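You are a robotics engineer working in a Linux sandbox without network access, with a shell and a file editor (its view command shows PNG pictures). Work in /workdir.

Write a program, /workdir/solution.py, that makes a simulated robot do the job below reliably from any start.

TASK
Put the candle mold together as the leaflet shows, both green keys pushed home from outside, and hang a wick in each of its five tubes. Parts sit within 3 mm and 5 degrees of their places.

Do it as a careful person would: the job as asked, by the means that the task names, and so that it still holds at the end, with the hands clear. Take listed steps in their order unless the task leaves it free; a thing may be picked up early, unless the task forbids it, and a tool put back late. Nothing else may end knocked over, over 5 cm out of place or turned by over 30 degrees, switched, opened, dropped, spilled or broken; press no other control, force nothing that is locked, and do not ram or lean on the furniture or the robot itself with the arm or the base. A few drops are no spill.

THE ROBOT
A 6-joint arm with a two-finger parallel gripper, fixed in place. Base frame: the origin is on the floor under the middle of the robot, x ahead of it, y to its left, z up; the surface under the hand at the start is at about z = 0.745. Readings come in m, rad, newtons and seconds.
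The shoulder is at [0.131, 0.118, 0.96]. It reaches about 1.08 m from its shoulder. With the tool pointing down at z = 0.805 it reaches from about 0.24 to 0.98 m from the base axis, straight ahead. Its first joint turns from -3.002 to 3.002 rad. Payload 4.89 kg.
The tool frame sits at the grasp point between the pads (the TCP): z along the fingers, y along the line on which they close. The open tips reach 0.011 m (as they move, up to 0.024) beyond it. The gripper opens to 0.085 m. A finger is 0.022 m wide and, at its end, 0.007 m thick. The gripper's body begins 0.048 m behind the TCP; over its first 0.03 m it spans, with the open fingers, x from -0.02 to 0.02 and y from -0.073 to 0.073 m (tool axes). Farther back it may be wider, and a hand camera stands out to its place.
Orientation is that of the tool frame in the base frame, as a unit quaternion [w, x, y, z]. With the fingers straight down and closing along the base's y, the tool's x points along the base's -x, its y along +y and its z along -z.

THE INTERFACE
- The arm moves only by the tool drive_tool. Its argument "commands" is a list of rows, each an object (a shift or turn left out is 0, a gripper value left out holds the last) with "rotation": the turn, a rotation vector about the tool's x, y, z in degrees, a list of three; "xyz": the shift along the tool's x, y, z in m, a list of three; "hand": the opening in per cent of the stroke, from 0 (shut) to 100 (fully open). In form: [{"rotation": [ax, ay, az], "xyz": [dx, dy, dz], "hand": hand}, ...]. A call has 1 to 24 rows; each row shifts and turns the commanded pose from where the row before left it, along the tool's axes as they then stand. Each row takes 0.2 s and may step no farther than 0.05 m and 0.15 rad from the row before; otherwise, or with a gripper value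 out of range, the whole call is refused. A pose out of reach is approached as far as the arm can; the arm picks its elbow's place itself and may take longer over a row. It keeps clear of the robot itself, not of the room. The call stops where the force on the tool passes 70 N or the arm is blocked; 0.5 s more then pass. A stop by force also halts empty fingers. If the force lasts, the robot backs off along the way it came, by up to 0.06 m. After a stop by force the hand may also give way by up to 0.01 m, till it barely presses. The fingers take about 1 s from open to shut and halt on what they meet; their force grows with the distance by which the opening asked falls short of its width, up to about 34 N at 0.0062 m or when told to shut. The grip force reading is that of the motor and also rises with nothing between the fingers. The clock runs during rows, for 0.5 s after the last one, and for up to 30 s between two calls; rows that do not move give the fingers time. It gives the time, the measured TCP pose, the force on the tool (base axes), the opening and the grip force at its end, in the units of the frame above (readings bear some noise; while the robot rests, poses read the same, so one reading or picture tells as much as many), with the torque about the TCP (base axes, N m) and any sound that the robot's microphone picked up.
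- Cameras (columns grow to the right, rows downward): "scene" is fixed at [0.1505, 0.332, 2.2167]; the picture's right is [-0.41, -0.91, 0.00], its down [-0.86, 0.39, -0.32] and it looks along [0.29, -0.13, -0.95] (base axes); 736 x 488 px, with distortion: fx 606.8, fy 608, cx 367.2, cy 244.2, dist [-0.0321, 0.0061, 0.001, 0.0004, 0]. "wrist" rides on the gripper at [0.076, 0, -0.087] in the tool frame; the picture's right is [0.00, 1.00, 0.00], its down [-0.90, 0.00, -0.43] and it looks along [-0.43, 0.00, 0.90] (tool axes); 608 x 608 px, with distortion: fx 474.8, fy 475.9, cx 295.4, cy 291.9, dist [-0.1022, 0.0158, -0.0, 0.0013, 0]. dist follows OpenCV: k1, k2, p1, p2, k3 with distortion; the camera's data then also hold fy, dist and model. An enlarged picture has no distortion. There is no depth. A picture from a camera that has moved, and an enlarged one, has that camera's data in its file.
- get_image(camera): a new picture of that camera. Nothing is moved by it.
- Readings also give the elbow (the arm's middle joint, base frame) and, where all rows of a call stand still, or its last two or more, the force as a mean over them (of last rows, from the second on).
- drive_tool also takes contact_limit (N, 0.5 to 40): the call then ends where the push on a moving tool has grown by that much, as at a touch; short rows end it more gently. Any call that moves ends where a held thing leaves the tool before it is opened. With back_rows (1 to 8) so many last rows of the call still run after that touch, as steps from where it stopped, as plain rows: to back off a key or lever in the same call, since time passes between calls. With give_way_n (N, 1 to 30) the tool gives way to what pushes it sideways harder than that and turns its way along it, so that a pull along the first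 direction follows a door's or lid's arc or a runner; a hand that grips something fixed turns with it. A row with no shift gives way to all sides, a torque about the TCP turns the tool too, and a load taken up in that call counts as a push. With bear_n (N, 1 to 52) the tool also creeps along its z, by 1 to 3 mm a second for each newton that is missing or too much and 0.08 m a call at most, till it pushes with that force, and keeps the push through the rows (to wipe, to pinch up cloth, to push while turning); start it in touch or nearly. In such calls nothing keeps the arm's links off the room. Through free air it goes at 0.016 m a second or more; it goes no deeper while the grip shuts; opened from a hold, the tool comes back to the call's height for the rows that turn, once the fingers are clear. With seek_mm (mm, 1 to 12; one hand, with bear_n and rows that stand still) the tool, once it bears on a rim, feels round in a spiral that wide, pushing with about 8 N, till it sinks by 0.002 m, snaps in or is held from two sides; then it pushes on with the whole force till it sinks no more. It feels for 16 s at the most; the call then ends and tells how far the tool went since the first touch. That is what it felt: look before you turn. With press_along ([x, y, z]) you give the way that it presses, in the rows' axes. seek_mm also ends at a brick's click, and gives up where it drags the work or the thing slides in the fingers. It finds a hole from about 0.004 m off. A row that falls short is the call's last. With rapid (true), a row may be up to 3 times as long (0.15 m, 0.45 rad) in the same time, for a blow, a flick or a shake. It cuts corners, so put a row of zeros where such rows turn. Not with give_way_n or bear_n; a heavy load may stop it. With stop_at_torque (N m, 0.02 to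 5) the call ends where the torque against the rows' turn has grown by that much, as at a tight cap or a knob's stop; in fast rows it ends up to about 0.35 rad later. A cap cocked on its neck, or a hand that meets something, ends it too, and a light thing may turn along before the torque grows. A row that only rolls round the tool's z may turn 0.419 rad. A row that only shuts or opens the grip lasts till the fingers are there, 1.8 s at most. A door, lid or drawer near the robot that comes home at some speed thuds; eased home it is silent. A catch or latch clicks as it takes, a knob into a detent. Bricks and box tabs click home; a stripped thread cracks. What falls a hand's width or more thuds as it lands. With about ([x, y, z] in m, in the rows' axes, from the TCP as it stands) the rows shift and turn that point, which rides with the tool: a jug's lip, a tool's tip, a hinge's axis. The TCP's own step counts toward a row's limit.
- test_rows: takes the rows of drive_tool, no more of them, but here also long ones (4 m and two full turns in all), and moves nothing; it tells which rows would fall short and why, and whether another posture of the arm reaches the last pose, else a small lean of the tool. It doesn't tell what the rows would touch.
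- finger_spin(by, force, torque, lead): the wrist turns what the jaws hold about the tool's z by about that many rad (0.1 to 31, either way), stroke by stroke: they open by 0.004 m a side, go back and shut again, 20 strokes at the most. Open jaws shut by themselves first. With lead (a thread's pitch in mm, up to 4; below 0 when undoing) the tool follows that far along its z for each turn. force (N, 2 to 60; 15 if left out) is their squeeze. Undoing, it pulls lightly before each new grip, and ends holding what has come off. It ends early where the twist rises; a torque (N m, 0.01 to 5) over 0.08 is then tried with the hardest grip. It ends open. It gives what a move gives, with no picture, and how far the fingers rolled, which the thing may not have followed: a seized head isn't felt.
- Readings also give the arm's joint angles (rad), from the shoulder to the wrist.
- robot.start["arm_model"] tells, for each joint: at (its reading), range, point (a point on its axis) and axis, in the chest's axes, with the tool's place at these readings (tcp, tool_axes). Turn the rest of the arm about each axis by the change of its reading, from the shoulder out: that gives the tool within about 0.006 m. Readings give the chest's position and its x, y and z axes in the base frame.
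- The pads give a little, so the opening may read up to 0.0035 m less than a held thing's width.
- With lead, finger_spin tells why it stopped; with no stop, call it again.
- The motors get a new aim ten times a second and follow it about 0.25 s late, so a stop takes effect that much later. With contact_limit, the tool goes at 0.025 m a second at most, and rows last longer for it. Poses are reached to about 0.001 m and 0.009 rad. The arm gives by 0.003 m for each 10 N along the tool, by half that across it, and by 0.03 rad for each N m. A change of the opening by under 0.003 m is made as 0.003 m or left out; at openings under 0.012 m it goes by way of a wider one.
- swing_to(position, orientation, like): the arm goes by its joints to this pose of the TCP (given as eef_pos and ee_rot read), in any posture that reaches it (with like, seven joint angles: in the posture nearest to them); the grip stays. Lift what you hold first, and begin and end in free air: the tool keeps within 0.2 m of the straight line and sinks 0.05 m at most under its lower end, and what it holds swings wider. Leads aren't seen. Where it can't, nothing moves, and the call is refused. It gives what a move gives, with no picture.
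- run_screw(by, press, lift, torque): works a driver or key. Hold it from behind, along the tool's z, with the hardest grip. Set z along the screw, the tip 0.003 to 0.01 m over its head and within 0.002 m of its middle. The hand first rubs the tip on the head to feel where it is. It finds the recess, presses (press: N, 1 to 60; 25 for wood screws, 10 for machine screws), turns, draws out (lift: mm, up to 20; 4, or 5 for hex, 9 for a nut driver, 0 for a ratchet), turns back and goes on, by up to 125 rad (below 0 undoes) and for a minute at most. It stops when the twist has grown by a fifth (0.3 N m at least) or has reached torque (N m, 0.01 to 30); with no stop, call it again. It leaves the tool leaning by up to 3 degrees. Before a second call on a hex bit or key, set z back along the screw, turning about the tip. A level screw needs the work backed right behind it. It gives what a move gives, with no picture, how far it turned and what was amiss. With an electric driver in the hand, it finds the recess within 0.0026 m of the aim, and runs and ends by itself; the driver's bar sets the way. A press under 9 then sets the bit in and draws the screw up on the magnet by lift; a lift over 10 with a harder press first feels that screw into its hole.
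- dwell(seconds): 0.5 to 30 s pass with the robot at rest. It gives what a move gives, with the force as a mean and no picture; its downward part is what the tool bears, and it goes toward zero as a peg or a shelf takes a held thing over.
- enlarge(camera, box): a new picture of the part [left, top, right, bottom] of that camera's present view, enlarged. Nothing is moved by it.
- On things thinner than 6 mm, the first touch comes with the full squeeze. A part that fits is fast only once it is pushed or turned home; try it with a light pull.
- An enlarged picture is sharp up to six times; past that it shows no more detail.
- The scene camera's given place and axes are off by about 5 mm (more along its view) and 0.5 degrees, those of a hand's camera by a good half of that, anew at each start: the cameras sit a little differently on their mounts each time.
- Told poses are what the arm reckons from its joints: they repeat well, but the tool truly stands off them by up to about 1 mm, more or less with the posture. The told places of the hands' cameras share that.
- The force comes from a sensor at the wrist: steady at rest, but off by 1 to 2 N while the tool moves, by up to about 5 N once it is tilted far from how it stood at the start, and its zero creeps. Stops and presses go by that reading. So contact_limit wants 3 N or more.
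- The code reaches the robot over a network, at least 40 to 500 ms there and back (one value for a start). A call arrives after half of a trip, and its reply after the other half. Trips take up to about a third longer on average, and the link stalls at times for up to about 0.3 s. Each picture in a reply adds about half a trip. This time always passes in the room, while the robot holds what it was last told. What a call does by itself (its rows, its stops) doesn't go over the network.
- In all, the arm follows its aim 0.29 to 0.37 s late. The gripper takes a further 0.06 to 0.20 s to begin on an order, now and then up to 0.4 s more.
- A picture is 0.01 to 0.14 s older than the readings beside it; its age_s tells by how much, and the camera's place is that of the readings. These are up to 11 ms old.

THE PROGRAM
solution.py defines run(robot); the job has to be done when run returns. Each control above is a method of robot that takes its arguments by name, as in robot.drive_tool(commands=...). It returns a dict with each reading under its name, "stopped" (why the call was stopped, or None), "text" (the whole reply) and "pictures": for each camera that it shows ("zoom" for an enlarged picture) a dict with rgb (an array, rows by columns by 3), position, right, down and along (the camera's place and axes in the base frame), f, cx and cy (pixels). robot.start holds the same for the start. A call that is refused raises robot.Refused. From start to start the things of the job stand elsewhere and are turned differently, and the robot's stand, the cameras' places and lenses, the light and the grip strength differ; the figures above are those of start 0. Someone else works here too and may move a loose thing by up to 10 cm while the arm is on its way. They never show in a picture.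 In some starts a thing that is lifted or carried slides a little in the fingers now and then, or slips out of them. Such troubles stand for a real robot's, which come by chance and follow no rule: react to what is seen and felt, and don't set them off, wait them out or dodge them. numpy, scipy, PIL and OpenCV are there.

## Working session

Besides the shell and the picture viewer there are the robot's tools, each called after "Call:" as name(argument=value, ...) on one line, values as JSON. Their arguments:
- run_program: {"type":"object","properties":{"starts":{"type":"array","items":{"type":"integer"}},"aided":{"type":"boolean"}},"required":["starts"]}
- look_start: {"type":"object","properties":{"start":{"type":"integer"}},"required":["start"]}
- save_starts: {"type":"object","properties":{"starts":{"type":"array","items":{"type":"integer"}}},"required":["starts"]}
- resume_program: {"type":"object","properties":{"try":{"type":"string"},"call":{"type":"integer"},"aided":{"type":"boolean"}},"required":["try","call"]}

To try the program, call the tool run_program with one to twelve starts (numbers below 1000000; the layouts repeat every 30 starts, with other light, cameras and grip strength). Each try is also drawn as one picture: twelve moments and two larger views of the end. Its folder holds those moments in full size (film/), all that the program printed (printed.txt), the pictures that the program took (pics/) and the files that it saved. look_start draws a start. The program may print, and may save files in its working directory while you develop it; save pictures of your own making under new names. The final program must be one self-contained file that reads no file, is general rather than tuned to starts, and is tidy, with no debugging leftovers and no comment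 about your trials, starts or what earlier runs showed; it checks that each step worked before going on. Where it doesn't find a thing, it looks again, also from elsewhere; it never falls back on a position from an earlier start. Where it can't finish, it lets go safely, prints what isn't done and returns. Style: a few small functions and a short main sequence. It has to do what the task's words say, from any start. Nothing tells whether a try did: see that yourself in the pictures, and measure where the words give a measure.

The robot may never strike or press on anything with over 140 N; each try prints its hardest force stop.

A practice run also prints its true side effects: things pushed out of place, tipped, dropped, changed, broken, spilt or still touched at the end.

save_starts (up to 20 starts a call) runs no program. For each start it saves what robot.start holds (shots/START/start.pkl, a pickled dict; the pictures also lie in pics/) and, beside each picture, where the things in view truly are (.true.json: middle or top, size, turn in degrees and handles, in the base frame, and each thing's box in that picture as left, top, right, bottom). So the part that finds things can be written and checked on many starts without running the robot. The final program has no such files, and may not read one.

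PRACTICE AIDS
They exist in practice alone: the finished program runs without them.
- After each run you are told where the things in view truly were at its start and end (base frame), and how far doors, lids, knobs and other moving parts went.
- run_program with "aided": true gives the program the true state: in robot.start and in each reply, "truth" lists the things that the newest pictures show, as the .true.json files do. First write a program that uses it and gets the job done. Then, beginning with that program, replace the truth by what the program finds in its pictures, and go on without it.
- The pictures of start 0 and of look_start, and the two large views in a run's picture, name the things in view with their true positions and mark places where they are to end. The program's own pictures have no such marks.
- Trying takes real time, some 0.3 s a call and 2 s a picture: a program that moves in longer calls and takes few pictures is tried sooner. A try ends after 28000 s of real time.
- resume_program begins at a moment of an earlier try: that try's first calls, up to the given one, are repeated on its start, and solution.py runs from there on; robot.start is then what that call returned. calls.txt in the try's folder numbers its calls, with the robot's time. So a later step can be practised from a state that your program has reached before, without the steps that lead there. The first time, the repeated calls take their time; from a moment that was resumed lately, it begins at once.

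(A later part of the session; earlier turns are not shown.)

```bash
cd /workdir && ls && wc -l src/* && cat build.sh
```

```text
all.sh
build.sh
collect.py
dev.py
ds.py
lib0.py
log.txt
meas.py
mkres.py
mont.py
pics
pv.py
rd.py
runs
sheet.py
shots
solution.py
src
start0
t.py
t1.py
t2.py
t3.py
t4.py
t5.py
t6.py
t7.py
tr.py
v
x1.py
x2.py
x3.py
  171 src/a_geo.py
   90 src/b_models.py
  194 src/c_view.py
   57 src/d_find.py
  286 src/d_parts.py
  142 src/e_arm.py
  284 src/f_plan.py
  312 src/g_cell.py
  232 src/h_work.py
   52 src/y_main.py
   34 src/z_debug.py
 1854 total
#!/bin/bash
# build.sh      -> debug build of solution.py;   build.sh final -> without '# DBG' lines and z_debug.py
cd /workdir
if [ "$1" = final ]; then cat src/[a-y]_*.py | grep -v '# DBG$' > solution.py; else cat src/[a-z]_*.py "$@" > solution.py; fi
python3 -c "import ast;ast.parse(open('/workdir/solution.py').read())"; python3 -m pyflakes solution.py 2>/dev/null
```

```bash
cd /workdir && cat src/a_geo.py src/b_models.py src/c_view.py
```

```text
import collections
import copy
import functools
import itertools

import cv2
import numpy as np
from scipy import fft, ndimage
from scipy.spatial import ConvexHull
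from scipy.spatial.transform import Rotation

MM = 0.001
FAR = 30 * MM
UP = np.array([0.0, 0.0, 1.0])


# ---------------------------------------------------------------- poses (4 x 4 matrices)

def pose(p=(0, 0, 0), rot=None):
    T = np.eye(4)
    T[:3, 3] = p
    if rot is not None:
        T[:3, :3] = rot
    return T


def turn(axis, degrees):
    return pose(rot=Rotation.from_euler(axis, degrees, degrees=True).as_matrix())


def shift(x=0.0, y=0.0, z=0.0):
    return pose((x, y, z))


def twist(v):
    """The pose for a shift v[:3] and a rotation vector v[3:]."""
    return pose(v[:3], cv2.Rodrigues(np.array(v[3:], float))[0])


def inv(T):
    return pose(-T[:3, :3].T @ T[:3, 3], T[:3, :3].T)


def apply(T, points):
    return np.asarray(points) @ T[:3, :3].T + T[:3, 3]


def unit(v):
    return v / (np.linalg.norm(v, axis=-1, keepdims=True) + 1e-12)


def heading(v):
    return np.degrees(np.arctan2(v[1], v[0]))


def angle(a, b):
    return np.degrees(np.arccos(np.clip(unit(a) @ unit(b), -1, 1)))


def gap(A, B):
    """The distance (m) and the turn (degrees) between two poses."""
    cosine = (np.trace(A[:3, :3].T @ B[:3, :3]) - 1) / 2
    return np.linalg.norm(A[:3, 3] - B[:3, 3]), np.degrees(np.arccos(np.clip(cosine, -1, 1)))


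def frame(p, z, x):
    """The pose at p with the given z axis and its x axis as near to x as can be."""
    z = unit(np.asarray(z, float))
    y = unit(np.cross(z, x))
    return pose(p, np.column_stack([np.cross(y, z), y, z]))


# ---------------------------------------------------------------- shapes (sizes in mm)

def box(x, y, z, bevel=0.0):
    """The corners of a box with the given ranges and bevelled edges."""
    corners = np.array(list(itertools.product(x, y, z)), float)
    inward = np.sign(corners.mean(0) - corners) * bevel
    return np.vstack([corners + inward * (1 - keep) for keep in np.eye(3)])


def ring(r, z, x=0.0, y=0.0, n=32):
    a = np.arange(n) * 2 * np.pi / n
    return np.column_stack([x + r * np.cos(a), y + r * np.sin(a), np.full(n, float(z))])


def lathe(*radii_and_heights):
    return np.vstack([ring(r, z) for r, z in radii_and_heights])


def oblong(half_x, half_y, z, x=0.0, y=0.0):
    return np.array([[x + i * half_x, y + j * half_y, z] for i, j in ((1, 1), (-1, 1), (-1, -1), (1, -1))], float)


def along_edge(a, b, spacing):
    n = max(1, round(np.linalg.norm(b - a) / spacing))
    return a + np.outer((np.arange(n) + 0.5) / n, b - a)


class Shape:
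    """Convex solids and the rims of holes in their faces, with points sampled along all edges."""

    def __init__(self, solids, rims=(), spacing=2.0):
        self.solids = [np.asarray(s, float) * MM for s in solids]
        self.corners = np.vstack(self.solids)
        self.middle = (self.corners.min(0) + self.corners.max(0)) / 2
        self.half = np.ptp(self.corners, axis=0) / 2
        self.radius = np.linalg.norm(self.corners - self.middle, axis=1).max()
        self.balls = np.array([[*s.mean(0), np.linalg.norm(s - s.mean(0), axis=1).max()] for s in self.solids])
        hulls = [ConvexHull(s) for s in self.solids]
        self.planes = [np.unique(h.equations.round(7), axis=0) for h in hulls]
        self.faces = np.vstack(self.planes).T.astype(np.float32)
        self.firsts = np.cumsum([0] + [len(q) for q in self.planes[:-1]])
        rows = [row for i, hull in enumerate(hulls) for row in self.hull_edges(i, hull, spacing * MM)]
        for loop, normal in rims:
            for a, b in zip(loop * MM, np.roll(loop * MM, 1, 0)):
                rows += [(p, unit(b - a), normal, normal, np.ones(3)) for p in along_edge(a, b, spacing * MM)]
        self.points, self.tangents, self.left, self.right, rim = np.array(rows, float).transpose(1, 0, 2)
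        self.rim = rim[:, 0] > 0
        self.wire = np.vstack([self.corners, self.points[~self.rim]])
        self.crease = self.rim | ((self.left * self.right).sum(1) < 0.5)

    def hull_edges(self, index, hull, spacing):
        others = self.planes[:index] + self.planes[index + 1:]
        for i, neighbours in enumerate(hull.neighbors):
            for k, j in enumerate(neighbours):
                left, right = hull.equations[i, :3], hull.equations[j, :3]
                if j > i and left @ right < 0.9999:
                    a, b = hull.points[np.delete(hull.simplices[i], k)]
                    for p in along_edge(a, b, spacing):
                        if all((q[:, :3] @ p + q[:, 3]).max() > 1e-5 for q in others):
                            yield p, unit(b - a), left, right, np.zeros(3)

    def distance(self, points):
        """A lower bound of each point's distance to the shape (in its frame), negative inside."""
        heights = self.faces[:3].T @ points.T.astype(np.float32) + self.faces[3][:, None]
        return np.min([part.max(0) for part in np.split(heights, self.firsts[1:])], axis=0)

    def gap_to(self, other, T):
        """A lower bound of the gap to another shape that has the pose T in this one's frame; FAR at most."""
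        gaps = [FAR]
        for shape, points in ((self, apply(T, other.wire)), (other, apply(inv(T), self.wire))):
            points = points[(np.abs(points - shape.middle) < shape.half + FAR).all(1)]
            gaps.append(shape.distance(points).min(initial=FAR))
        return min(gaps)

    def pieces(self):
        return [Shape([solid / MM], spacing=4) for solid in self.solids]

    def grown(self, margin):
        """A copy that hides what lies within the margin, too."""
        other = copy.copy(self)
        other.planes = [q - (0, 0, 0, margin) for q in self.planes]
        other.balls = self.balls + (0, 0, 0, 2 * margin)
        return other

    def hides(self, points, eye, slack=0.4 * MM):
        """Which points the shape hides from the eye (all in its frame)."""
        rays = unit(eye - points)
        hidden = np.zeros(len(points), bool)
        offsets = self.balls[:, :3] - eye
        near = (offsets ** 2).sum(1)[:, None] - (offsets @ rays.T) ** 2 < self.balls[:, 3:] ** 2
        for i in np.flatnonzero(near.any(1)):
            q = self.planes[i]
            rate = rays[near[i]] @ q[:, :3].T
            rate[np.abs(rate) < 1e-9] = 1e-9
            t = -(points[near[i]] @ q[:, :3].T + q[:, 3]) / rate
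            enter = np.where(rate < 0, t, 0).max(1).clip(0)
            hidden[near[i]] |= np.where(rate > 0, t, np.inf).min(1) > enter + slack
        return hidden


# ---------------------------------------------------------------- the things of the job

TABLE = 0.745
BOARD = TABLE + 12 * MM
PITCH = (-72, -36, 0, 36, 72)
ENDS = (-108, 108)
RACK = (-100, -50, 0, 50, 100)


def rack():
    return [box((-22, 22), (-135, 135), (90, 98)), box((-22, 22), (125, 135), (0, 90)),
            box((-22, 22), (-135, -125), (0, 90))]


def tray(hole, holder):
    """A board with a five-hole rack along its back and a holder for a post; z = 0 is the board's top."""
    return Shape([box((-200, 35), (-140, 140), (-12, 0)), box((-185, -135), (holder - 22, holder + 22), (0, 17)),
                  *rack()], [(ring(hole, 98, 0, y), UP) for y in RACK], 4)


def key_hole(side):
    loop = [(6 * side, y, z) for y, z in ((-4.5, 90), (4.5, 90), (4.5, 99.8), (-4.5, 99.8))]
    return np.array(loop, float), np.array([side, 0.0, 0.0])


def cup(squash=1.0):
    """A rubber cup; a grip narrows it along its y axis."""
    scale = (1, squash, 1)
    return Shape([lathe((11.5, 0), (12.5, 1), (12.5, 16)) * scale], [(ring(10.8, 16) * scale, UP)], 2)


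SHAPES = {
    "base": Shape([box((-135, 135), (-50, 50), (-18, 0), 1.2)],
                  [(ring(13.2, -1.2, x), UP) for x in PITCH] + [(oblong(7.5, 13.5, 0, x), UP) for x in ENDS], 3),
    "plate": Shape([box((-134, 134), (-28, 28), (-10, 0), 1)],
                   [(ring(12, -1, x), UP) for x in PITCH] + [(oblong(6.6, 13.55, 0, x), UP) for x in ENDS], 3),
    "cup": cup(),
    "post": Shape([box((-11, 11), (-18, 18), (0, 80), 0.8),
                   np.vstack([oblong(7, 13, 0), oblong(7, 13, -10), oblong(5, 11, -12)]),
                   np.vstack([oblong(6, 13, 80), oblong(6, 13, 110), oblong(3, 10, 113)])],
                  [key_hole(1), key_hole(-1)], 2),
    "key": Shape([box((-12.4, 0), (-7, 7), (0, 20), 1),
                  np.vstack([box((0, 20), (-4, 4), (0.2, 8.3)), box((20, 22), (-2, 2), (0.2, 6.3))])], spacing=1),
    "tube": Shape([lathe((4, 0), (11, 16), (11, 94)), lathe((13.5, 94), (13.5, 106))], [(ring(11.3, 106), UP)], 3),
    "mouth": Shape([lathe((13.5, 104), (13.5, 106))], [(ring(11.3, 106), UP)], 3),
    "wick": Shape([box((-15, 15), (-4.5, 4.5), (0, 14.3), 1.5), box((-7, 7), (-4, 4), (-7, 2), 1.5),
                   np.vstack([ring(1.3, 0, n=12), ring(1.3, -85, n=12)])], [(ring(2.3, 14.8, n=12), UP)], 1.5),
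    "rack": Shape(rack(), spacing=8),
    "tube tray": tray(12, 80),
    "wick tray": tray(10, -80),
    "leaflet": Shape([apply(turn("y", 30), box((0, 3), (-210, 210), (0, 300)))], spacing=8),
}


# ---------------------------------------------------------------- the hand

LENS = shift(76.3 * MM, 0, -86.6 * MM) @ turn("z", 90) @ turn("x", -25.49)
STROKE = 85 * MM


def fingertip(width):
    """How far the fingertips reach beyond the TCP at this opening."""
    return (np.sqrt(57.5 ** 2 - (width / MM / 2 - 5.7) ** 2) - 33) * MM


def prism(half_x, *corners):
    return np.array([(x, y, z) for x in (-half_x, half_x) for y, z in corners], float)


@functools.lru_cache(maxsize=None)
def hand_shape(width_mm, fingers_only=False):
    h, t = width_mm / 2, fingertip(width_mm * MM) / MM
    crank = 30.6 - 83.5j + 31.8 * np.exp(1j * (0.67 - 0.8 * width_mm / 85))
    y, z = crank.real, crank.imag
    finger = [box((-11, 11), (h, h + 7), (t - 38, t)),
              prism(8, (h + 7, t - 5), (h + 12.5, t - 9), (h + 12.5, t - 40), (h + 7, t - 40)),
              prism(20, (h + 1, t - 40), (h + 7, t - 35), (h + 14, t - 40), (20, -80), (7, -77)),
              prism(14, (h + 10, t - 30), (h + 28, t - 41), (h + 32, t - 48), (y + 7, z), (y + 3, z - 7), (30, -92))]
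    solids = finger + [s * (1, -1, 1) for s in finger]
    solids.append(prism(21, (-22, -48), (22, -48), (44, -75), (44, -90), (-44, -90), (-44, -75)))
    if not fingers_only:
        solids += [np.vstack([ring(41, z, n=12) for z in (-80, -200)]), box((-52, -20), (-19, 19), (-117, -76)),
                   box((60, 101), (-17, 17), (-124, -78)), box((35, 60), (-7, 7), (-125, -98))]
    return Shape(solids, spacing=5)


def hand_at(width, fingers_only=False):
    return hand_shape(int(round(width / MM)), fingers_only)


# ---------------------------------------------------------------- pictures and model fitting

class View:
    """A picture with its camera. `mount` corrects the told camera pose, `wood` is the table's hue
    and `blinds` are things in front."""

    def __init__(self, picture, mount=np.eye(4), wood=None):
        self.rgb = np.ascontiguousarray(picture["rgb"])
        smooth = cv2.GaussianBlur(self.rgb.astype(np.float32), (0, 0), 0.8)
        self.lab = cv2.cvtColor(smooth / 255, cv2.COLOR_RGB2Lab)
        red, green, blue = np.log(smooth + 6).transpose(2, 0, 1)
        hue = np.stack([red - green, green - blue, (red + green + blue) / 3])
        few = hue[:, ::3, ::3].reshape(3, -1).T
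        wooden = (few > (0.1, 0.15, 4) if wood is None else np.abs(few - wood) < (0.08, 0.14, 0.7)).all(1)
        self.wood = np.median(few[wooden], 0) if wood is None or wooden.mean() > 0.1 else wood
        self.hue = (hue - self.wood[:, None, None]).astype(np.float16)
        self.size = np.array(self.rgb.shape[1::-1])
        self.focal = np.array([picture["f"], picture.get("fy", picture["f"])])
        self.centre = np.array([picture["cx"], picture["cy"]]) - 0.5
        self.dist = np.array(picture.get("dist", np.zeros(5)), float)
        self.told = frame(picture["position"], picture["along"], picture["right"])
        self.blinds = []
        self.remount(mount)

    def remount(self, mount):
        self.camera = self.told @ mount
        self.eye = self.camera[:3, 3]

    def project(self, points, camera=None):
        camera = (self.camera if camera is None else camera).astype(points.dtype)
        x, y, z = camera[:3, :3].T @ points.reshape(-1, 3).T - (camera[:3, 3] @ camera[:3, :3])[:, None]
        z = np.maximum(z, np.maximum(np.abs(x), np.abs(y)) / 1.5 + 1e-6)
        x, y = x / z, y / z
        k1, k2, p1, p2, k3 = self.dist.tolist()
        r2 = x * x + y * y
        radial = 1 + r2 * (k1 + r2 * (k2 + r2 * k3)) + 2 * p1 * y + 2 * p2 * x
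        (fx, fy), (cx, cy) = self.focal.tolist(), self.centre.tolist()
        pixels = np.stack([(x * radial + p2 * r2) * fx + cx, (y * radial + p1 * r2) * fy + cy], -1)
        return pixels.reshape(*points.shape[:-1], 2)

    def rays(self, pixels):
        xy = ((np.asarray(pixels, float) - self.centre) / self.focal).reshape(-1, 1, 2)
        xy = cv2.undistortPoints(xy, np.eye(3), self.dist).reshape(-1, 2)
        return unit(np.column_stack([xy, np.ones(len(xy))]) @ self.camera[:3, :3].T)

    def on_level(self, pixels, z):
        rays = self.rays(pixels)
        return self.eye + rays * ((z - self.eye[2]) / np.minimum(rays[:, 2], -1e-3))[:, None]

    def pixel_size(self, points):
        return np.maximum((points - self.eye) @ self.camera[:3, 2], 0.01) / self.focal[0]

    def sees(self, points, others=()):
        pixels = self.project(points)
        seen = ((pixels > 3) & (pixels < self.size - 4)).all(1)
        for shape, T in [*self.blinds, *others]:
            if seen.any():
                seen[seen] = ~shape.hides((points[seen] - T[:3, 3]) @ T[:3, :3], (self.eye - T[:3, 3]) @ T[:3, :3])
        return seen

    def silhouette(self, things):
        image = np.zeros(self.size[::-1], np.uint8)
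        for shape, T in things:
            for solid in shape.solids:
                corners = apply(T, solid)
                corners = corners[(corners - self.eye) @ self.camera[:3, 2] > 0.01]
                if len(corners) > 2:
                    cv2.fillConvexPoly(image, cv2.convexHull(self.project(corners).round().astype(np.int32)), 1)
        return image > 0


def sample(image, pixels):
    pixels = pixels.astype(np.float32)
    return cv2.remap(image, pixels[..., 0], pixels[..., 1], cv2.INTER_LINEAR, borderMode=cv2.BORDER_REPLICATE)


def visible_edges(view, shape, T, others=()):
    """The indices of the shape's edge points that show in the view."""
    eye = apply(inv(T), view.eye)
    sight = unit(eye - shape.points)
    left, right = (sight * shape.left).sum(1), (sight * shape.right).sum(1)
    shown = np.where(shape.rim, left > 0.15, (left * right < 0) | (shape.crease & (left > 0) & (right > 0)))
    index = np.flatnonzero(shown)
    lifted = shape.points + MM * np.where(shape.rim[:, None], 1.5 * shape.left, 0.2 * sight)
    index = index[~shape.hides(lifted[index], eye)]
    return index[view.sees(apply(T, shape.points[index]), others)]


def match_edges(view, shape, T, reach, others=()):
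    """For each visible edge point: the point, its normal in the picture, the best picture edge
    within `reach` (m) along that normal, and that edge's strength."""
    index = visible_edges(view, shape, T, others)
    if len(index) < 3:
        return np.zeros((0, 3)), np.zeros((0, 2)), np.zeros((0, 2)), np.zeros(0)
    points = apply(T, shape.points[index])
    pixels = view.project(points)
    along = unit(view.project(points + 1e-4 * shape.tangents[index] @ T[:3, :3].T) - pixels)
    normal = along[:, ::-1] * (1, -1)
    span = max(2.0, reach / np.median(view.pixel_size(points)))
    stride = max(0.7, span / 10)
    steps = np.arange(-int(span / stride) - 2, int(span / stride) + 3) * stride
    lines = pixels[:, None] + steps[None, :, None] * normal[:, None]
    colour = sum(sample(view.lab, lines + k * along[:, None]) for k in (-1.5, 0, 1.5)) / 3
    slope = np.linalg.norm(colour[:, 2:] - colour[:, :-2], axis=2)
    before, here, after = slope[:, :-2], slope[:, 1:-1], slope[:, 2:]
    peaks = np.where((here >= before) & (here > after), here, 0)
    best = (np.sqrt(peaks) * np.exp(-0.7 * (steps[2:-2] / span) ** 2)).argmax(1)
    pick = np.arange(len(best)), best
    fraction = (0.5 * (before - after) / np.minimum(before - 2 * here + after, -1e-6))[pick].clip(-1, 1)
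    offset = steps[2:-2][best] + fraction * stride
    return shape.points[index], normal, pixels + offset[:, None] * normal, peaks[pick]


def edge_errors(view, T, match, camera=None):
    points, normal, found, _ = match
    points = apply(T, points)
    return ((view.project(points, camera) - found) * normal).sum(1) * view.pixel_size(points)


def robust_step(errors, count, weight, scale, stiffness):
    """Minimises errors(v) over v by reweighted least squares on its linearisation at 0."""
    e = errors(np.zeros(count))
    J = np.column_stack([(errors(1e-5 * d) - e) / 1e-5 for d in np.eye(count)])
    v = np.zeros(count)
    for _ in range(4):
        w = weight / (1 + ((e + J @ v) / scale) ** 2) ** 2
        v = -np.linalg.solve(J.T @ (J * w[:, None]) + np.diag(stiffness), J.T @ (w * e))
    return v


FLAT = (0, 1, 5)
LEVEL = (0, 1, 2, 5)
FREE = (0, 1, 2, 3, 4, 5)


def refine(views, shape, T, reaches=(3, 2, 1, 1), free=FREE, others=(), axes=None, damping=0.1):
    """Moves the shape, along and about the free ones of the axes, till its edges lie on the pictures' edges.
    The reaches are search widths in mm; the damping holds back moves that hardly show."""
    grain = np.array([view.pixel_size(T[:3, 3]) for view in views])
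    for reach in reaches:
        matches = [match_edges(view, shape, T, reach * MM, others) for view in views]
        weight = np.concatenate([m[3].clip(0, 6) / 6 * share for m, share in zip(matches, grain.min() / grain)])
        if weight.sum() < 5:
            break
        centre = pose(apply(T, shape.middle), axes)

        def moved(v):
            return centre @ twist(np.eye(6)[:, free] @ v) @ inv(centre) @ T

        def errors(v):
            trial = moved(v)
            return np.concatenate([edge_errors(view, trial, m) for view, m in zip(views, matches)])

        stiffness = (np.repeat([1, shape.radius ** 2], 3) * damping)[list(free)]
        T = moved(robust_step(errors, len(free), weight, 0.7 * reach * MM, stiffness))
    return T


def edge_hits(views, shape, T, tolerance=0.6, others=()):
    """For each of the shape's visible edge points, how well (0 to 1) it lies on a picture edge."""
    hits = []
    for view in views:
        limit = max(tolerance * MM, view.pixel_size(T[:3, 3]))
        match = match_edges(view, shape, T, 2.5 * limit, others)
        hits.append((np.abs(edge_errors(view, T, match)) < limit) * (match[3] / 4).clip(0, 1))
    return np.concatenate(hits)


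def support(views, shape, T, tolerance=0.6, others=()):
    hits = edge_hits(views, shape, T, tolerance, others)
    return hits.sum() / (len(hits) + 8)


def calibrate(views, shape, T):
    """The camera's mount, and the pose of a level shape, on which all the views agree."""
    mount = np.eye(4)
    for reaches in ((10, 7, 4, 2), (3, 2), (1.5,), (1,), (0.7,)):
        matches = [match_edges(view, shape, refine([view], shape, T, reaches[:-1], FLAT), reaches[-1] * MM)
                   for view in views]

        def moved(v):
            return T @ twist([*v[:3], 0, 0, v[3]]), mount @ twist(v[4:])

        def errors(v):
            trial, lens = moved(v)
            return np.concatenate([edge_errors(view, trial, m, view.told @ lens) for view, m in zip(views, matches)])

        weight = np.concatenate([m[3] for m in matches]).clip(0, 6) / 6
        T, mount = moved(robust_step(errors, 10, weight, 0.5 * reaches[0] * MM, np.full(10, 1e-3)))
        for view in views:
            view.remount(mount)
    return mount, T
```

```bash
cd /workdir && cat src/d_find.py src/d_parts.py
```

```text
# ---------------------------------------------------------------- finding things

def level_outline(shape, z):
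    """The shape's edge points at the height z, and their directions as doubled complex angles."""
    keep = (np.abs(shape.points[:, 2] - z) < 1.3 * MM) & (np.abs(shape.tangents[:, 2]) < 0.1)
    weight = np.where(shape.rim[keep], 1.0, 0.7)
    return shape.points[keep, :2] @ (1, 1j), weight * (shape.tangents[keep, :2] @ (1, 1j)) ** 2


def edge_map(view, z, centre, radius, cell):
    """The picture's edges on the level z as doubled complex directions, and the map's corner."""
    ticks = np.arange(-radius, radius, cell)
    x, y = np.meshgrid(centre[0] + ticks, centre[1] + ticks)
    pixels = view.project(np.stack([x, y, np.full_like(x, z)], -1))
    inside = ((pixels > 0) & (pixels < view.size - 1)).all(-1)
    image = cv2.GaussianBlur(sample(view.lab, pixels), (0, 0), 0.8)
    gx, gy = (cv2.Sobel(image, cv2.CV_32F, *d, scale=0.125) for d in ((1, 0), (0, 1)))
    doubled = -((gx + 1j * gy) ** 2).sum(-1)
    return inside * doubled / (np.abs(doubled) + 2.0), complex(x[0, 0], y[0, 0])


def find_outline(view, outline, z, centre, radius, yaws, count, cell=2.5 * MM):
    """The best places (x, y, yaw) for a level outline within the radius round the centre."""
    points, directions = outline
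    edges, corner = edge_map(view, z, centre, radius, cell)
    size = [fft.next_fast_len(n + int(np.abs(points).max() / cell)) for n in edges.shape]
    spectrum = fft.fft2(edges.astype(np.complex64), size)
    best, best_yaw = np.zeros(edges.shape), np.zeros(edges.shape)
    for yaw in yaws:
        spin = np.exp(1j * np.radians(yaw))
        cells = np.round(points * spin / cell)
        kernel = np.zeros(size, np.complex64)
        np.add.at(kernel, (cells.imag.astype(int), cells.real.astype(int)), directions * spin ** 2)
        score = fft.ifft2(spectrum * fft.fft2(kernel).conj()).real[:len(edges), :len(edges)]
        best_yaw[score > best] = yaw
        best = np.maximum(best, score)
    rows, columns = np.nonzero((best == cv2.dilate(best, np.ones((7, 7)))) & (best > 0))
    order = np.argsort(-best[rows, columns])[:count]
    return [(corner.real + c * cell, corner.imag + r * cell, best_yaw[r, c])
            for r, c in zip(rows[order], columns[order])]


def find_flat(views, kind, centre, radius):
    """The pose of the base or of a tray and its support, searched for in the first view."""
    shape = SHAPES[kind]
    z = TABLE - shape.corners[:, 2].min()
    starts = []
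    for level in {0.0, shape.corners[:, 2].max()}:
        points, directions = level_outline(shape, level)
        middle = (points.real.min() + points.real.max()) / 2
        places = find_outline(views[0], (points - middle, directions), z + level, centre, radius, range(0, 180, 2), 4)
        starts += [shift(x, y, z) @ turn("z", yaw + flip) @ shift(-middle) for x, y, yaw in places for flip in (0, 180)]
    poses = [refine(views, shape, T, (6, 4, 3, 2), FLAT) for T in starts] or [shift(*centre)]
    T = max(poses, key=lambda T: (edge_hits(views, shape, T, 1.5) - 0.35).sum())
    return support(views, shape, T, 1.5), T


# What each kind of thing looks like, by its redness, yellowness and lightness relative to the wood.
COLOURS = {
    "cup": lambda red, yellow, light: red > 0.7,
    "key": lambda red, yellow, light: red < -0.65,
    "cloth": lambda red, yellow, light: red < -0.55,
    "post": lambda red, yellow, light: (red > 0.15) & (red < 0.7) & (light < -0.55),
    "plate": lambda red, yellow, light: (red > 0.14) & (red < 0.6) & (yellow > 0.25) & (light > -0.95),
    "wick": lambda red, yellow, light: (abs(red) < 0.15) & (yellow + 0.4 * light > 0.25) & (yellow > 0.08),
    "mouth": lambda red, yellow, light: (red < 0.18) & (light + 0.6 * np.minimum(yellow, 0) < -0.5),
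    "tube": lambda red, yellow, light: (red < 0) & (yellow < -0.12) & (light > -0.5),
    "base": lambda red, yellow, light: (red < -0.22) & (red > -0.7) & (yellow < -0.2),
    "leaflet": lambda red, yellow, light: (red < -0.1) & (yellow < -0.22) & (light > -0.1),
}
LOOKALIKES = {"key": ("cloth", "leaflet"), "wick": ("cloth",), "tube": ("base", "leaflet", "tube"), "post": ("plate",),
              "leaflet": ("base",)}
LOG = []  # DBG
# The ways in which each kind may rest: turns about its x axis, and about its y axis.
RESTS = {"cup": ((0, 40, 90, 180), ()), "key": ((0, 45, 90, 180, 270, 315), (25, -25, -90)), "post": ((0, 90, 180), (90,)),
         "wick": ((0, 95), (100,)), "tube": ((88.5,), ())}
RANDOM = np.random.default_rng(0)


@functools.lru_cache(maxsize=None)
def coloured_points(kind, count=70):
    """Points of the shape that show the kind's colour from any side."""
    shape = SHAPES[kind]
    if kind == "mouth":
        return np.vstack([ring(4, 106, n=6), ring(9.5, 106, n=12)]) * MM
    if kind == "leaflet":
        sheet = itertools.product([0], np.linspace(-200, 200, 11), np.linspace(0, 290, 7))
        return apply(turn("y", 30), list(sheet)) * MM
    if kind == "tube":
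        return np.vstack([ring(3, z, n=3) for z in range(6, 106, 5)]) * MM
    solids = {"wick": shape.solids[:1], "post": shape.solids[::2]}.get(kind, shape.solids)
    corners = np.vstack(solids)
    points = RANDOM.uniform(corners.min(0), corners.max(0), (4000, 3))
    depth = -shape.distance(points)
    if kind == "plate":
        depth[np.abs(points[:, 1]) < 15 * MM] = 0
    return points[depth > 0.5 * MM][:count]


def evidence(view, kind, known=()):
    """An image: 1 where the kind's colour shows, -1 where it does not, 0 where known things may interfere."""
    explained, tall = list(view.blinds), []
    for thing in known:
        if thing.looks == kind or thing.kind in LOOKALIKES.get(kind, ()):
            explained.append((SHAPES.get(thing.looks, thing.shape), thing.T))
        elif thing.kind in ("post", "tube", "tube tray", "wick tray") and kind not in ("mouth", "wick"):
            tall.append((SHAPES["rack"] if thing.kind.endswith("tray") else thing.shape, thing.T))
    image = np.where(COLOURS[kind](*view.hue), 1, np.where(view.silhouette(tall), -0.2, -1)).astype(np.float32)
    image[cv2.dilate(view.silhouette(explained).astype(np.uint8), np.ones((3, 3))) > 0] = 0
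    if kind == "mouth":
        racks = view.silhouette((SHAPES["rack"], thing.T @ shift(z=z)) for thing in known
                                for z in (0, 12 * MM) if thing.kind == "tube tray")
        image[view.silhouette(bodies(thing for thing in known if thing.kind == "leaflet")) & ~racks] = 0
    if kind == "key":
        _, labels, stats, middles = cv2.connectedComponentsWithStats((COLOURS[kind](*view.hue)).astype(np.uint8))
        widths = np.sqrt(stats[:, cv2.CC_STAT_AREA]) * view.pixel_size(view.on_level(middles, TABLE))
        image[(widths > 45 * MM)[labels] & (labels > 0)] = 0
    if kind in ("cloth", "leaflet"):
        image = cv2.morphologyEx(image, cv2.MORPH_CLOSE, np.ones((41, 41)))
    image[[0, -1]] = image[:, [0, -1]] = 0
    return image


def vote(views, images, points):
    """The sum of all views' evidence at the points (any array of at least two points in rows)."""
    flat = points.reshape(-1, points.shape[-2], 3).astype(np.float32)
    return sum(sample(image, view.project(flat)) for view, image in zip(views, images)).reshape(points.shape[:-1])


def climb(views, images, kind, seed, rest=np.eye(4), tumble=0.0):
    """Poses near the seed, each improved by trial till its points lie on the colour; the best first."""
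    points = coloured_points(kind)
    middle, size = points.mean(0), np.linalg.norm(points - points.mean(0), axis=1).max()
    rot = np.array([turn("z", yaw) @ rest for yaw in RANDOM.uniform(0, 30) + np.arange(0, 360, 30)])[:, :3, :3]
    place = np.tile(seed, (len(rot), 1))
    for spread in (0.4, 0.3, 0.2, 0.15, 0.1, 0.1, 0.07, 0.05, 0.03, 0.03):
        noise = RANDOM.normal(0, spread, (len(rot), 16, 6)) * (size, size, size, tumble, tumble, 0.7)
        noise[:, 0] = 0
        rots = Rotation.from_rotvec(noise[..., 3:].reshape(-1, 3)).as_matrix().reshape(-1, 16, 3, 3) @ rot[:, None]
        places = place[:, None] + noise[..., :3]
        clouds = (points - middle) @ rots.swapaxes(-1, -2) + places[:, :, None]
        sunk = (TABLE - clouds[..., 2].min(-1)).clip(0)
        places[..., 2] += sunk
        clouds[..., 2] += sunk[..., None]
        leaning = np.linalg.norm(rots[..., 2, :] - rest[2, :3], axis=-1)
        scores = vote(views, images, clouds).mean(-1) / len(views) - 0.3 * leaning
        order = np.argsort(-scores.max(1))
        pick = order, scores.argmax(1)[order]
        rot, place = rots[pick], places[pick]
    return [(score, pose(p - r @ middle, r)) for score, p, r in zip(scores[pick], place, rot)]


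class Thing:
    """Something on the table; a part of the mold that is in its place has that slot's number."""

    def __init__(self, kind, T, shape=None):
        self.kind, self.T = kind, T
        self.shape = shape or SHAPES[kind]
        self.slot, self.parked = None, False

    @property
    def loose(self):
        return self.kind in HOLDS and self.slot is None

    @property
    def middle(self):
        return apply(self.T, self.shape.middle)

    @property
    def upright(self):
        return angle(self.T[:3, 2], UP) < 8

    @property
    def looks(self):
        """The colour and shape to know it by: a standing tube mirrors the wood and shows only its mouth."""
        return "mouth" if self.kind == "tube" and self.upright else self.kind

    @property
    def comfort(self):
        """The gap that the hand likes to keep: wide for what tips over or is known only roughly."""
        tippy = self.kind in ("tube", "post") and self.upright and self.slot is None
        steady = self.kind in ("base", "plate") or self.slot is not None
        return (25 if self.kind == "leaflet" else 16 if tippy else 3 if steady else 6) * MM

    def overlaps(self, other):
        points = apply(inv(other.T) @ self.T, coloured_points(self.looks))
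        return other.kind not in ("base", "plate", "cloth") and (other.shape.distance(points) < 0.5 * MM).mean() > 0.3


def bodies(things):
    return [(thing.shape, thing.T) for thing in things]


def alike(kind, A, B):
    """Whether two poses of this kind of thing are nearly the same, symmetry aside."""
    axes = {"key": (0, 2), "post": (0, 2), "wick": (0, 2), "plate": (0, 2)}.get(kind, (2,))
    cosines = [A[:3, i] @ B[:3, i] if i == 2 or kind == "key" else abs(A[:3, i] @ B[:3, i]) for i in axes]
    middle = SHAPES[kind].middle
    return min(cosines) > 0.92 and np.linalg.norm(apply(A, middle) - apply(B, middle)) < 6 * MM


def colour_share(views, kind, T, others=()):
    """The share of the thing's visible points that show its colour."""
    points = apply(T, coloured_points(kind))
    shown = [COLOURS[kind](*view.hue[:, *view.project(points[view.sees(points, others)]).round().astype(int).T[::-1]])
             for view in views]
    return np.concatenate(shown).sum() / (sum(map(len, shown)) + 2)


def rests(kind):
    return [turn(axis, a) for axis, angles in zip("xy", RESTS.get(kind, ((0,), ()))) for a in angles]


def levelled(kind, T):
    """The nearest pose in which the thing rests flat on one of its faces, or None if it is far from all."""
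    up = T[2, :3]
    faces = [sign * axis for axis in np.eye(3) for sign in (1, -1)]
    if kind in ("cup", "tube", "mouth"):
        faces = [UP, -UP, unit(unit(up * (1, 1, 0)) + (0.025 * UP if kind == "tube" else 0))]
    face = max(faces, key=lambda f: f @ up)
    if angle(face, up) > 16:
        return None
    spin = unit(np.cross(face, up)) * np.radians(angle(face, up))
    middle = pose(SHAPES[kind].middle)
    return T @ middle @ twist([0, 0, 0, *spin]) @ inv(middle)


Fit = collections.namedtuple("Fit", "merit score T level")


def polish(views, kind, T, reaches, others, level):
    """Refines a pose, held level or free, and rates it: merit ranks rival poses, a score over 1 is a sure find."""
    shape = SHAPES[kind]
    T = refine(views, shape, T, reaches, LEVEL if level else FREE, others)
    sunk = max(0.0, TABLE - 2 * MM - apply(T, shape.corners)[:, 2].min())
    colour = colour_share(views, kind, T, others) - 40 * sunk
    hits = edge_hits(views, shape, T, others=others)
    merit = (hits - 0.3).sum().clip(0) * colour * (1 if not level else 1.35 if kind == "cup" else 1.12)
    return Fit(merit, hits.sum() / (len(hits) + 8) + 0.5 * colour, T, level)


def settle(views, kind, T, others, reaches=(4, 3, 2, 1.5, 1)):
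    """The better of the free and the level fit that start from this pose."""
    fits = [] if kind == "mouth" else [polish(views, kind, T, reaches, others, False)]
    flat = levelled(kind, fits[0].T if fits else T)
    if flat is not None:
        fits.append(polish(views, kind, flat, reaches, others, True))
    return max(fits, key=lambda f: f.merit)


def fit(views, images, kind, seed, others):
    """The pose of a thing of this kind at the seed that suits the pictures best."""
    shape, fits = SHAPES[kind], []
    reach = np.array([1, 0.7, 0.5]) * (8 if kind in ("plate", "post", "tube") else 4)
    for tumble in (0, 0.6, 0.6):
        trials = [trial for rest in rests(kind) for trial in climb(views, images, kind, seed, rest, tumble)]
        top, starts = max(score for score, _ in trials), []
        for score, T in sorted(trials, key=lambda trial: -trial[0]):
            if score > top - 0.25 and len(starts) < 16 and not any(alike(kind, T, other) for other in starts):
                starts.append(T)
        rough = [polish(views, kind, T, reach, others, not tumble) for T in starts]
        starts = [f.T for f in sorted(rough, key=lambda f: -f.merit)[:4]]
        if kind in ("plate", "post", "tube"):
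            length = np.eye(3)[np.ptp(shape.corners, axis=0).argmax()]
            starts += [starts[0] @ pose(slide * MM * length) for slide in (-16, -8, 8, 16)]
        if kind in ("post", "tube", "cup"):
            starts.append(starts[0] @ pose(shape.middle) @ turn("x", 180) @ pose(-shape.middle))
        fits += [settle(views, kind, T, others) for T in starts]
        best = max(fits, key=lambda f: f.merit)
        if best.score > 1.15 and best.level or best.score < 0.65 or kind == "mouth":
            break
        seed = apply(best.T, coloured_points(kind).mean(0))
    return best


def lattice(centre, radius, low, high, cell=6):
    """Points that fill the room round the centre, between two heights (mm) over the table."""
    ticks = np.arange(-radius, radius, cell * MM)
    heights = TABLE + np.arange(low, high, cell) * MM
    z, x, y = np.meshgrid(heights, centre[0] + ticks, centre[1] + ticks, indexing="ij")
    return np.stack([x, y, z], -1).astype(np.float32)


def find_cloth(views, centre, radius):
    """A green heap much larger than a key, as a convex thing, if there is one."""
    grid = lattice(centre, radius, 3, 70)
    images = [evidence(view, "cloth") for view in views]
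    green = sum(vote([view], [image], grid) > 0.5 for view, image in zip(views, images))
    labels, count = ndimage.label((green >= 2) & (vote(views, images, grid) > green - 0.5))
    sizes = np.bincount(labels.ravel(), minlength=2)[1:]
    if sizes.max() < 400:
        return []
    points = grid[labels == sizes.argmax() + 1]
    directions = np.vstack([ring(1, z, n=12) for z in (-2, 0, 0.7, 2.5)])
    corners = points[(points @ directions.T).argmax(0)]
    return [Thing("cloth", pose(points.mean(0)), shape=Shape([(corners - points.mean(0)) / MM], spacing=8))]


def find_leaflet(views, tray, known):
    """The leaflet on its stand behind the trays, near enough to keep the hand off it, if it is there."""
    images = [np.minimum(image, 3 * image) for image in (evidence(view, "leaflet", known) for view in views)]
    sheet, before = coloured_points("leaflet"), np.linspace((-0.02, -0.2, 0), (-0.02, 0.2, 0), 11)
    places = itertools.product(np.arange(0.03, 0.3, 0.015), np.arange(-0.6, 0.05, 0.02), range(-20, 21, 5))
    poses = np.array([tray @ shift(x, y, TABLE - BOARD) @ turn("z", yaw) for x, y, yaw in places])
    votes = vote(views, images, np.vstack([sheet, before]) @ poses[:, :3, :3].swapaxes(1, 2) + poses[:, None, :3, 3])
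    T = poses[(votes[:, :len(sheet)].sum(1) - 3 * votes[:, len(sheet):].sum(1)).argmax()]
    T = refine(views, SHAPES["leaflet"], T, (20, 12, 6, 3), FLAT)
    return [Thing("leaflet", T)] if colour_share(views, "leaflet", T) > 0.4 else []


def detect(views, kind, centre, radius, known, count):
    """Up to `count` things of the kind round the centre that are not among the known things."""
    grid = lattice(centre, radius, *{"mouth": (102, 126, 4), "tube": (6, 42)}.get(kind, (6, 130)))
    pixels = [view.project(grid.reshape(-1, grid.shape[2], 3)) for view in views]
    found, tried = [], np.zeros(grid.shape[:3], bool)
    for thing in known:
        if thing.kind in ("leaflet", "cloth"):
            distance = thing.shape.distance(apply(inv(thing.T), grid.reshape(-1, 3))).reshape(tried.shape)
            tried |= distance < (50 if thing.kind == "leaflet" and kind == "mouth" else 4) * MM
    for _ in range(count + 6):
        things = known + found
        images = [evidence(view, kind, things) for view in views]
        votes = sum(map(sample, images, pixels)).reshape(tried.shape)
        if kind == "mouth":
            votes = ndimage.uniform_filter(votes, (1, 5, 5)) - ndimage.uniform_filter(votes, (1, 11, 11))
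        else:
            votes = ndimage.uniform_filter(votes, {"key": 2, "wick": 2, "post": 4}.get(kind, 3))
        votes[tried] = 0
        if len(found) == count or votes.max() < (0.6 if kind == "wick" else 1.1):
            break
        seed = grid.reshape(-1, 3)[votes.argmax()].astype(float)
        near = np.argsort([view.pixel_size(seed) + (not view.sees(seed[None])[0]) for view in views])[:5]
        _, score, T, _ = fit([views[i] for i in near], [images[i] for i in near], kind, seed, bodies(things))
        tried |= np.linalg.norm(grid - seed, axis=-1) < 20 * MM
        LOG.append((kind, seed, votes.max(), score, T))  # DBG
        thing = Thing("tube" if kind == "mouth" else kind, T)
        if kind in ("cup", "tube") and not thing.upright:
            thing.T = frame(T[:3, 3], T[:3, 2], UP + (1e-3, 0, 0))
        if score > (0.85 if kind == "mouth" else 1.0) and not any(thing.overlaps(other) for other in things):
            found.append(thing)
    return found
```

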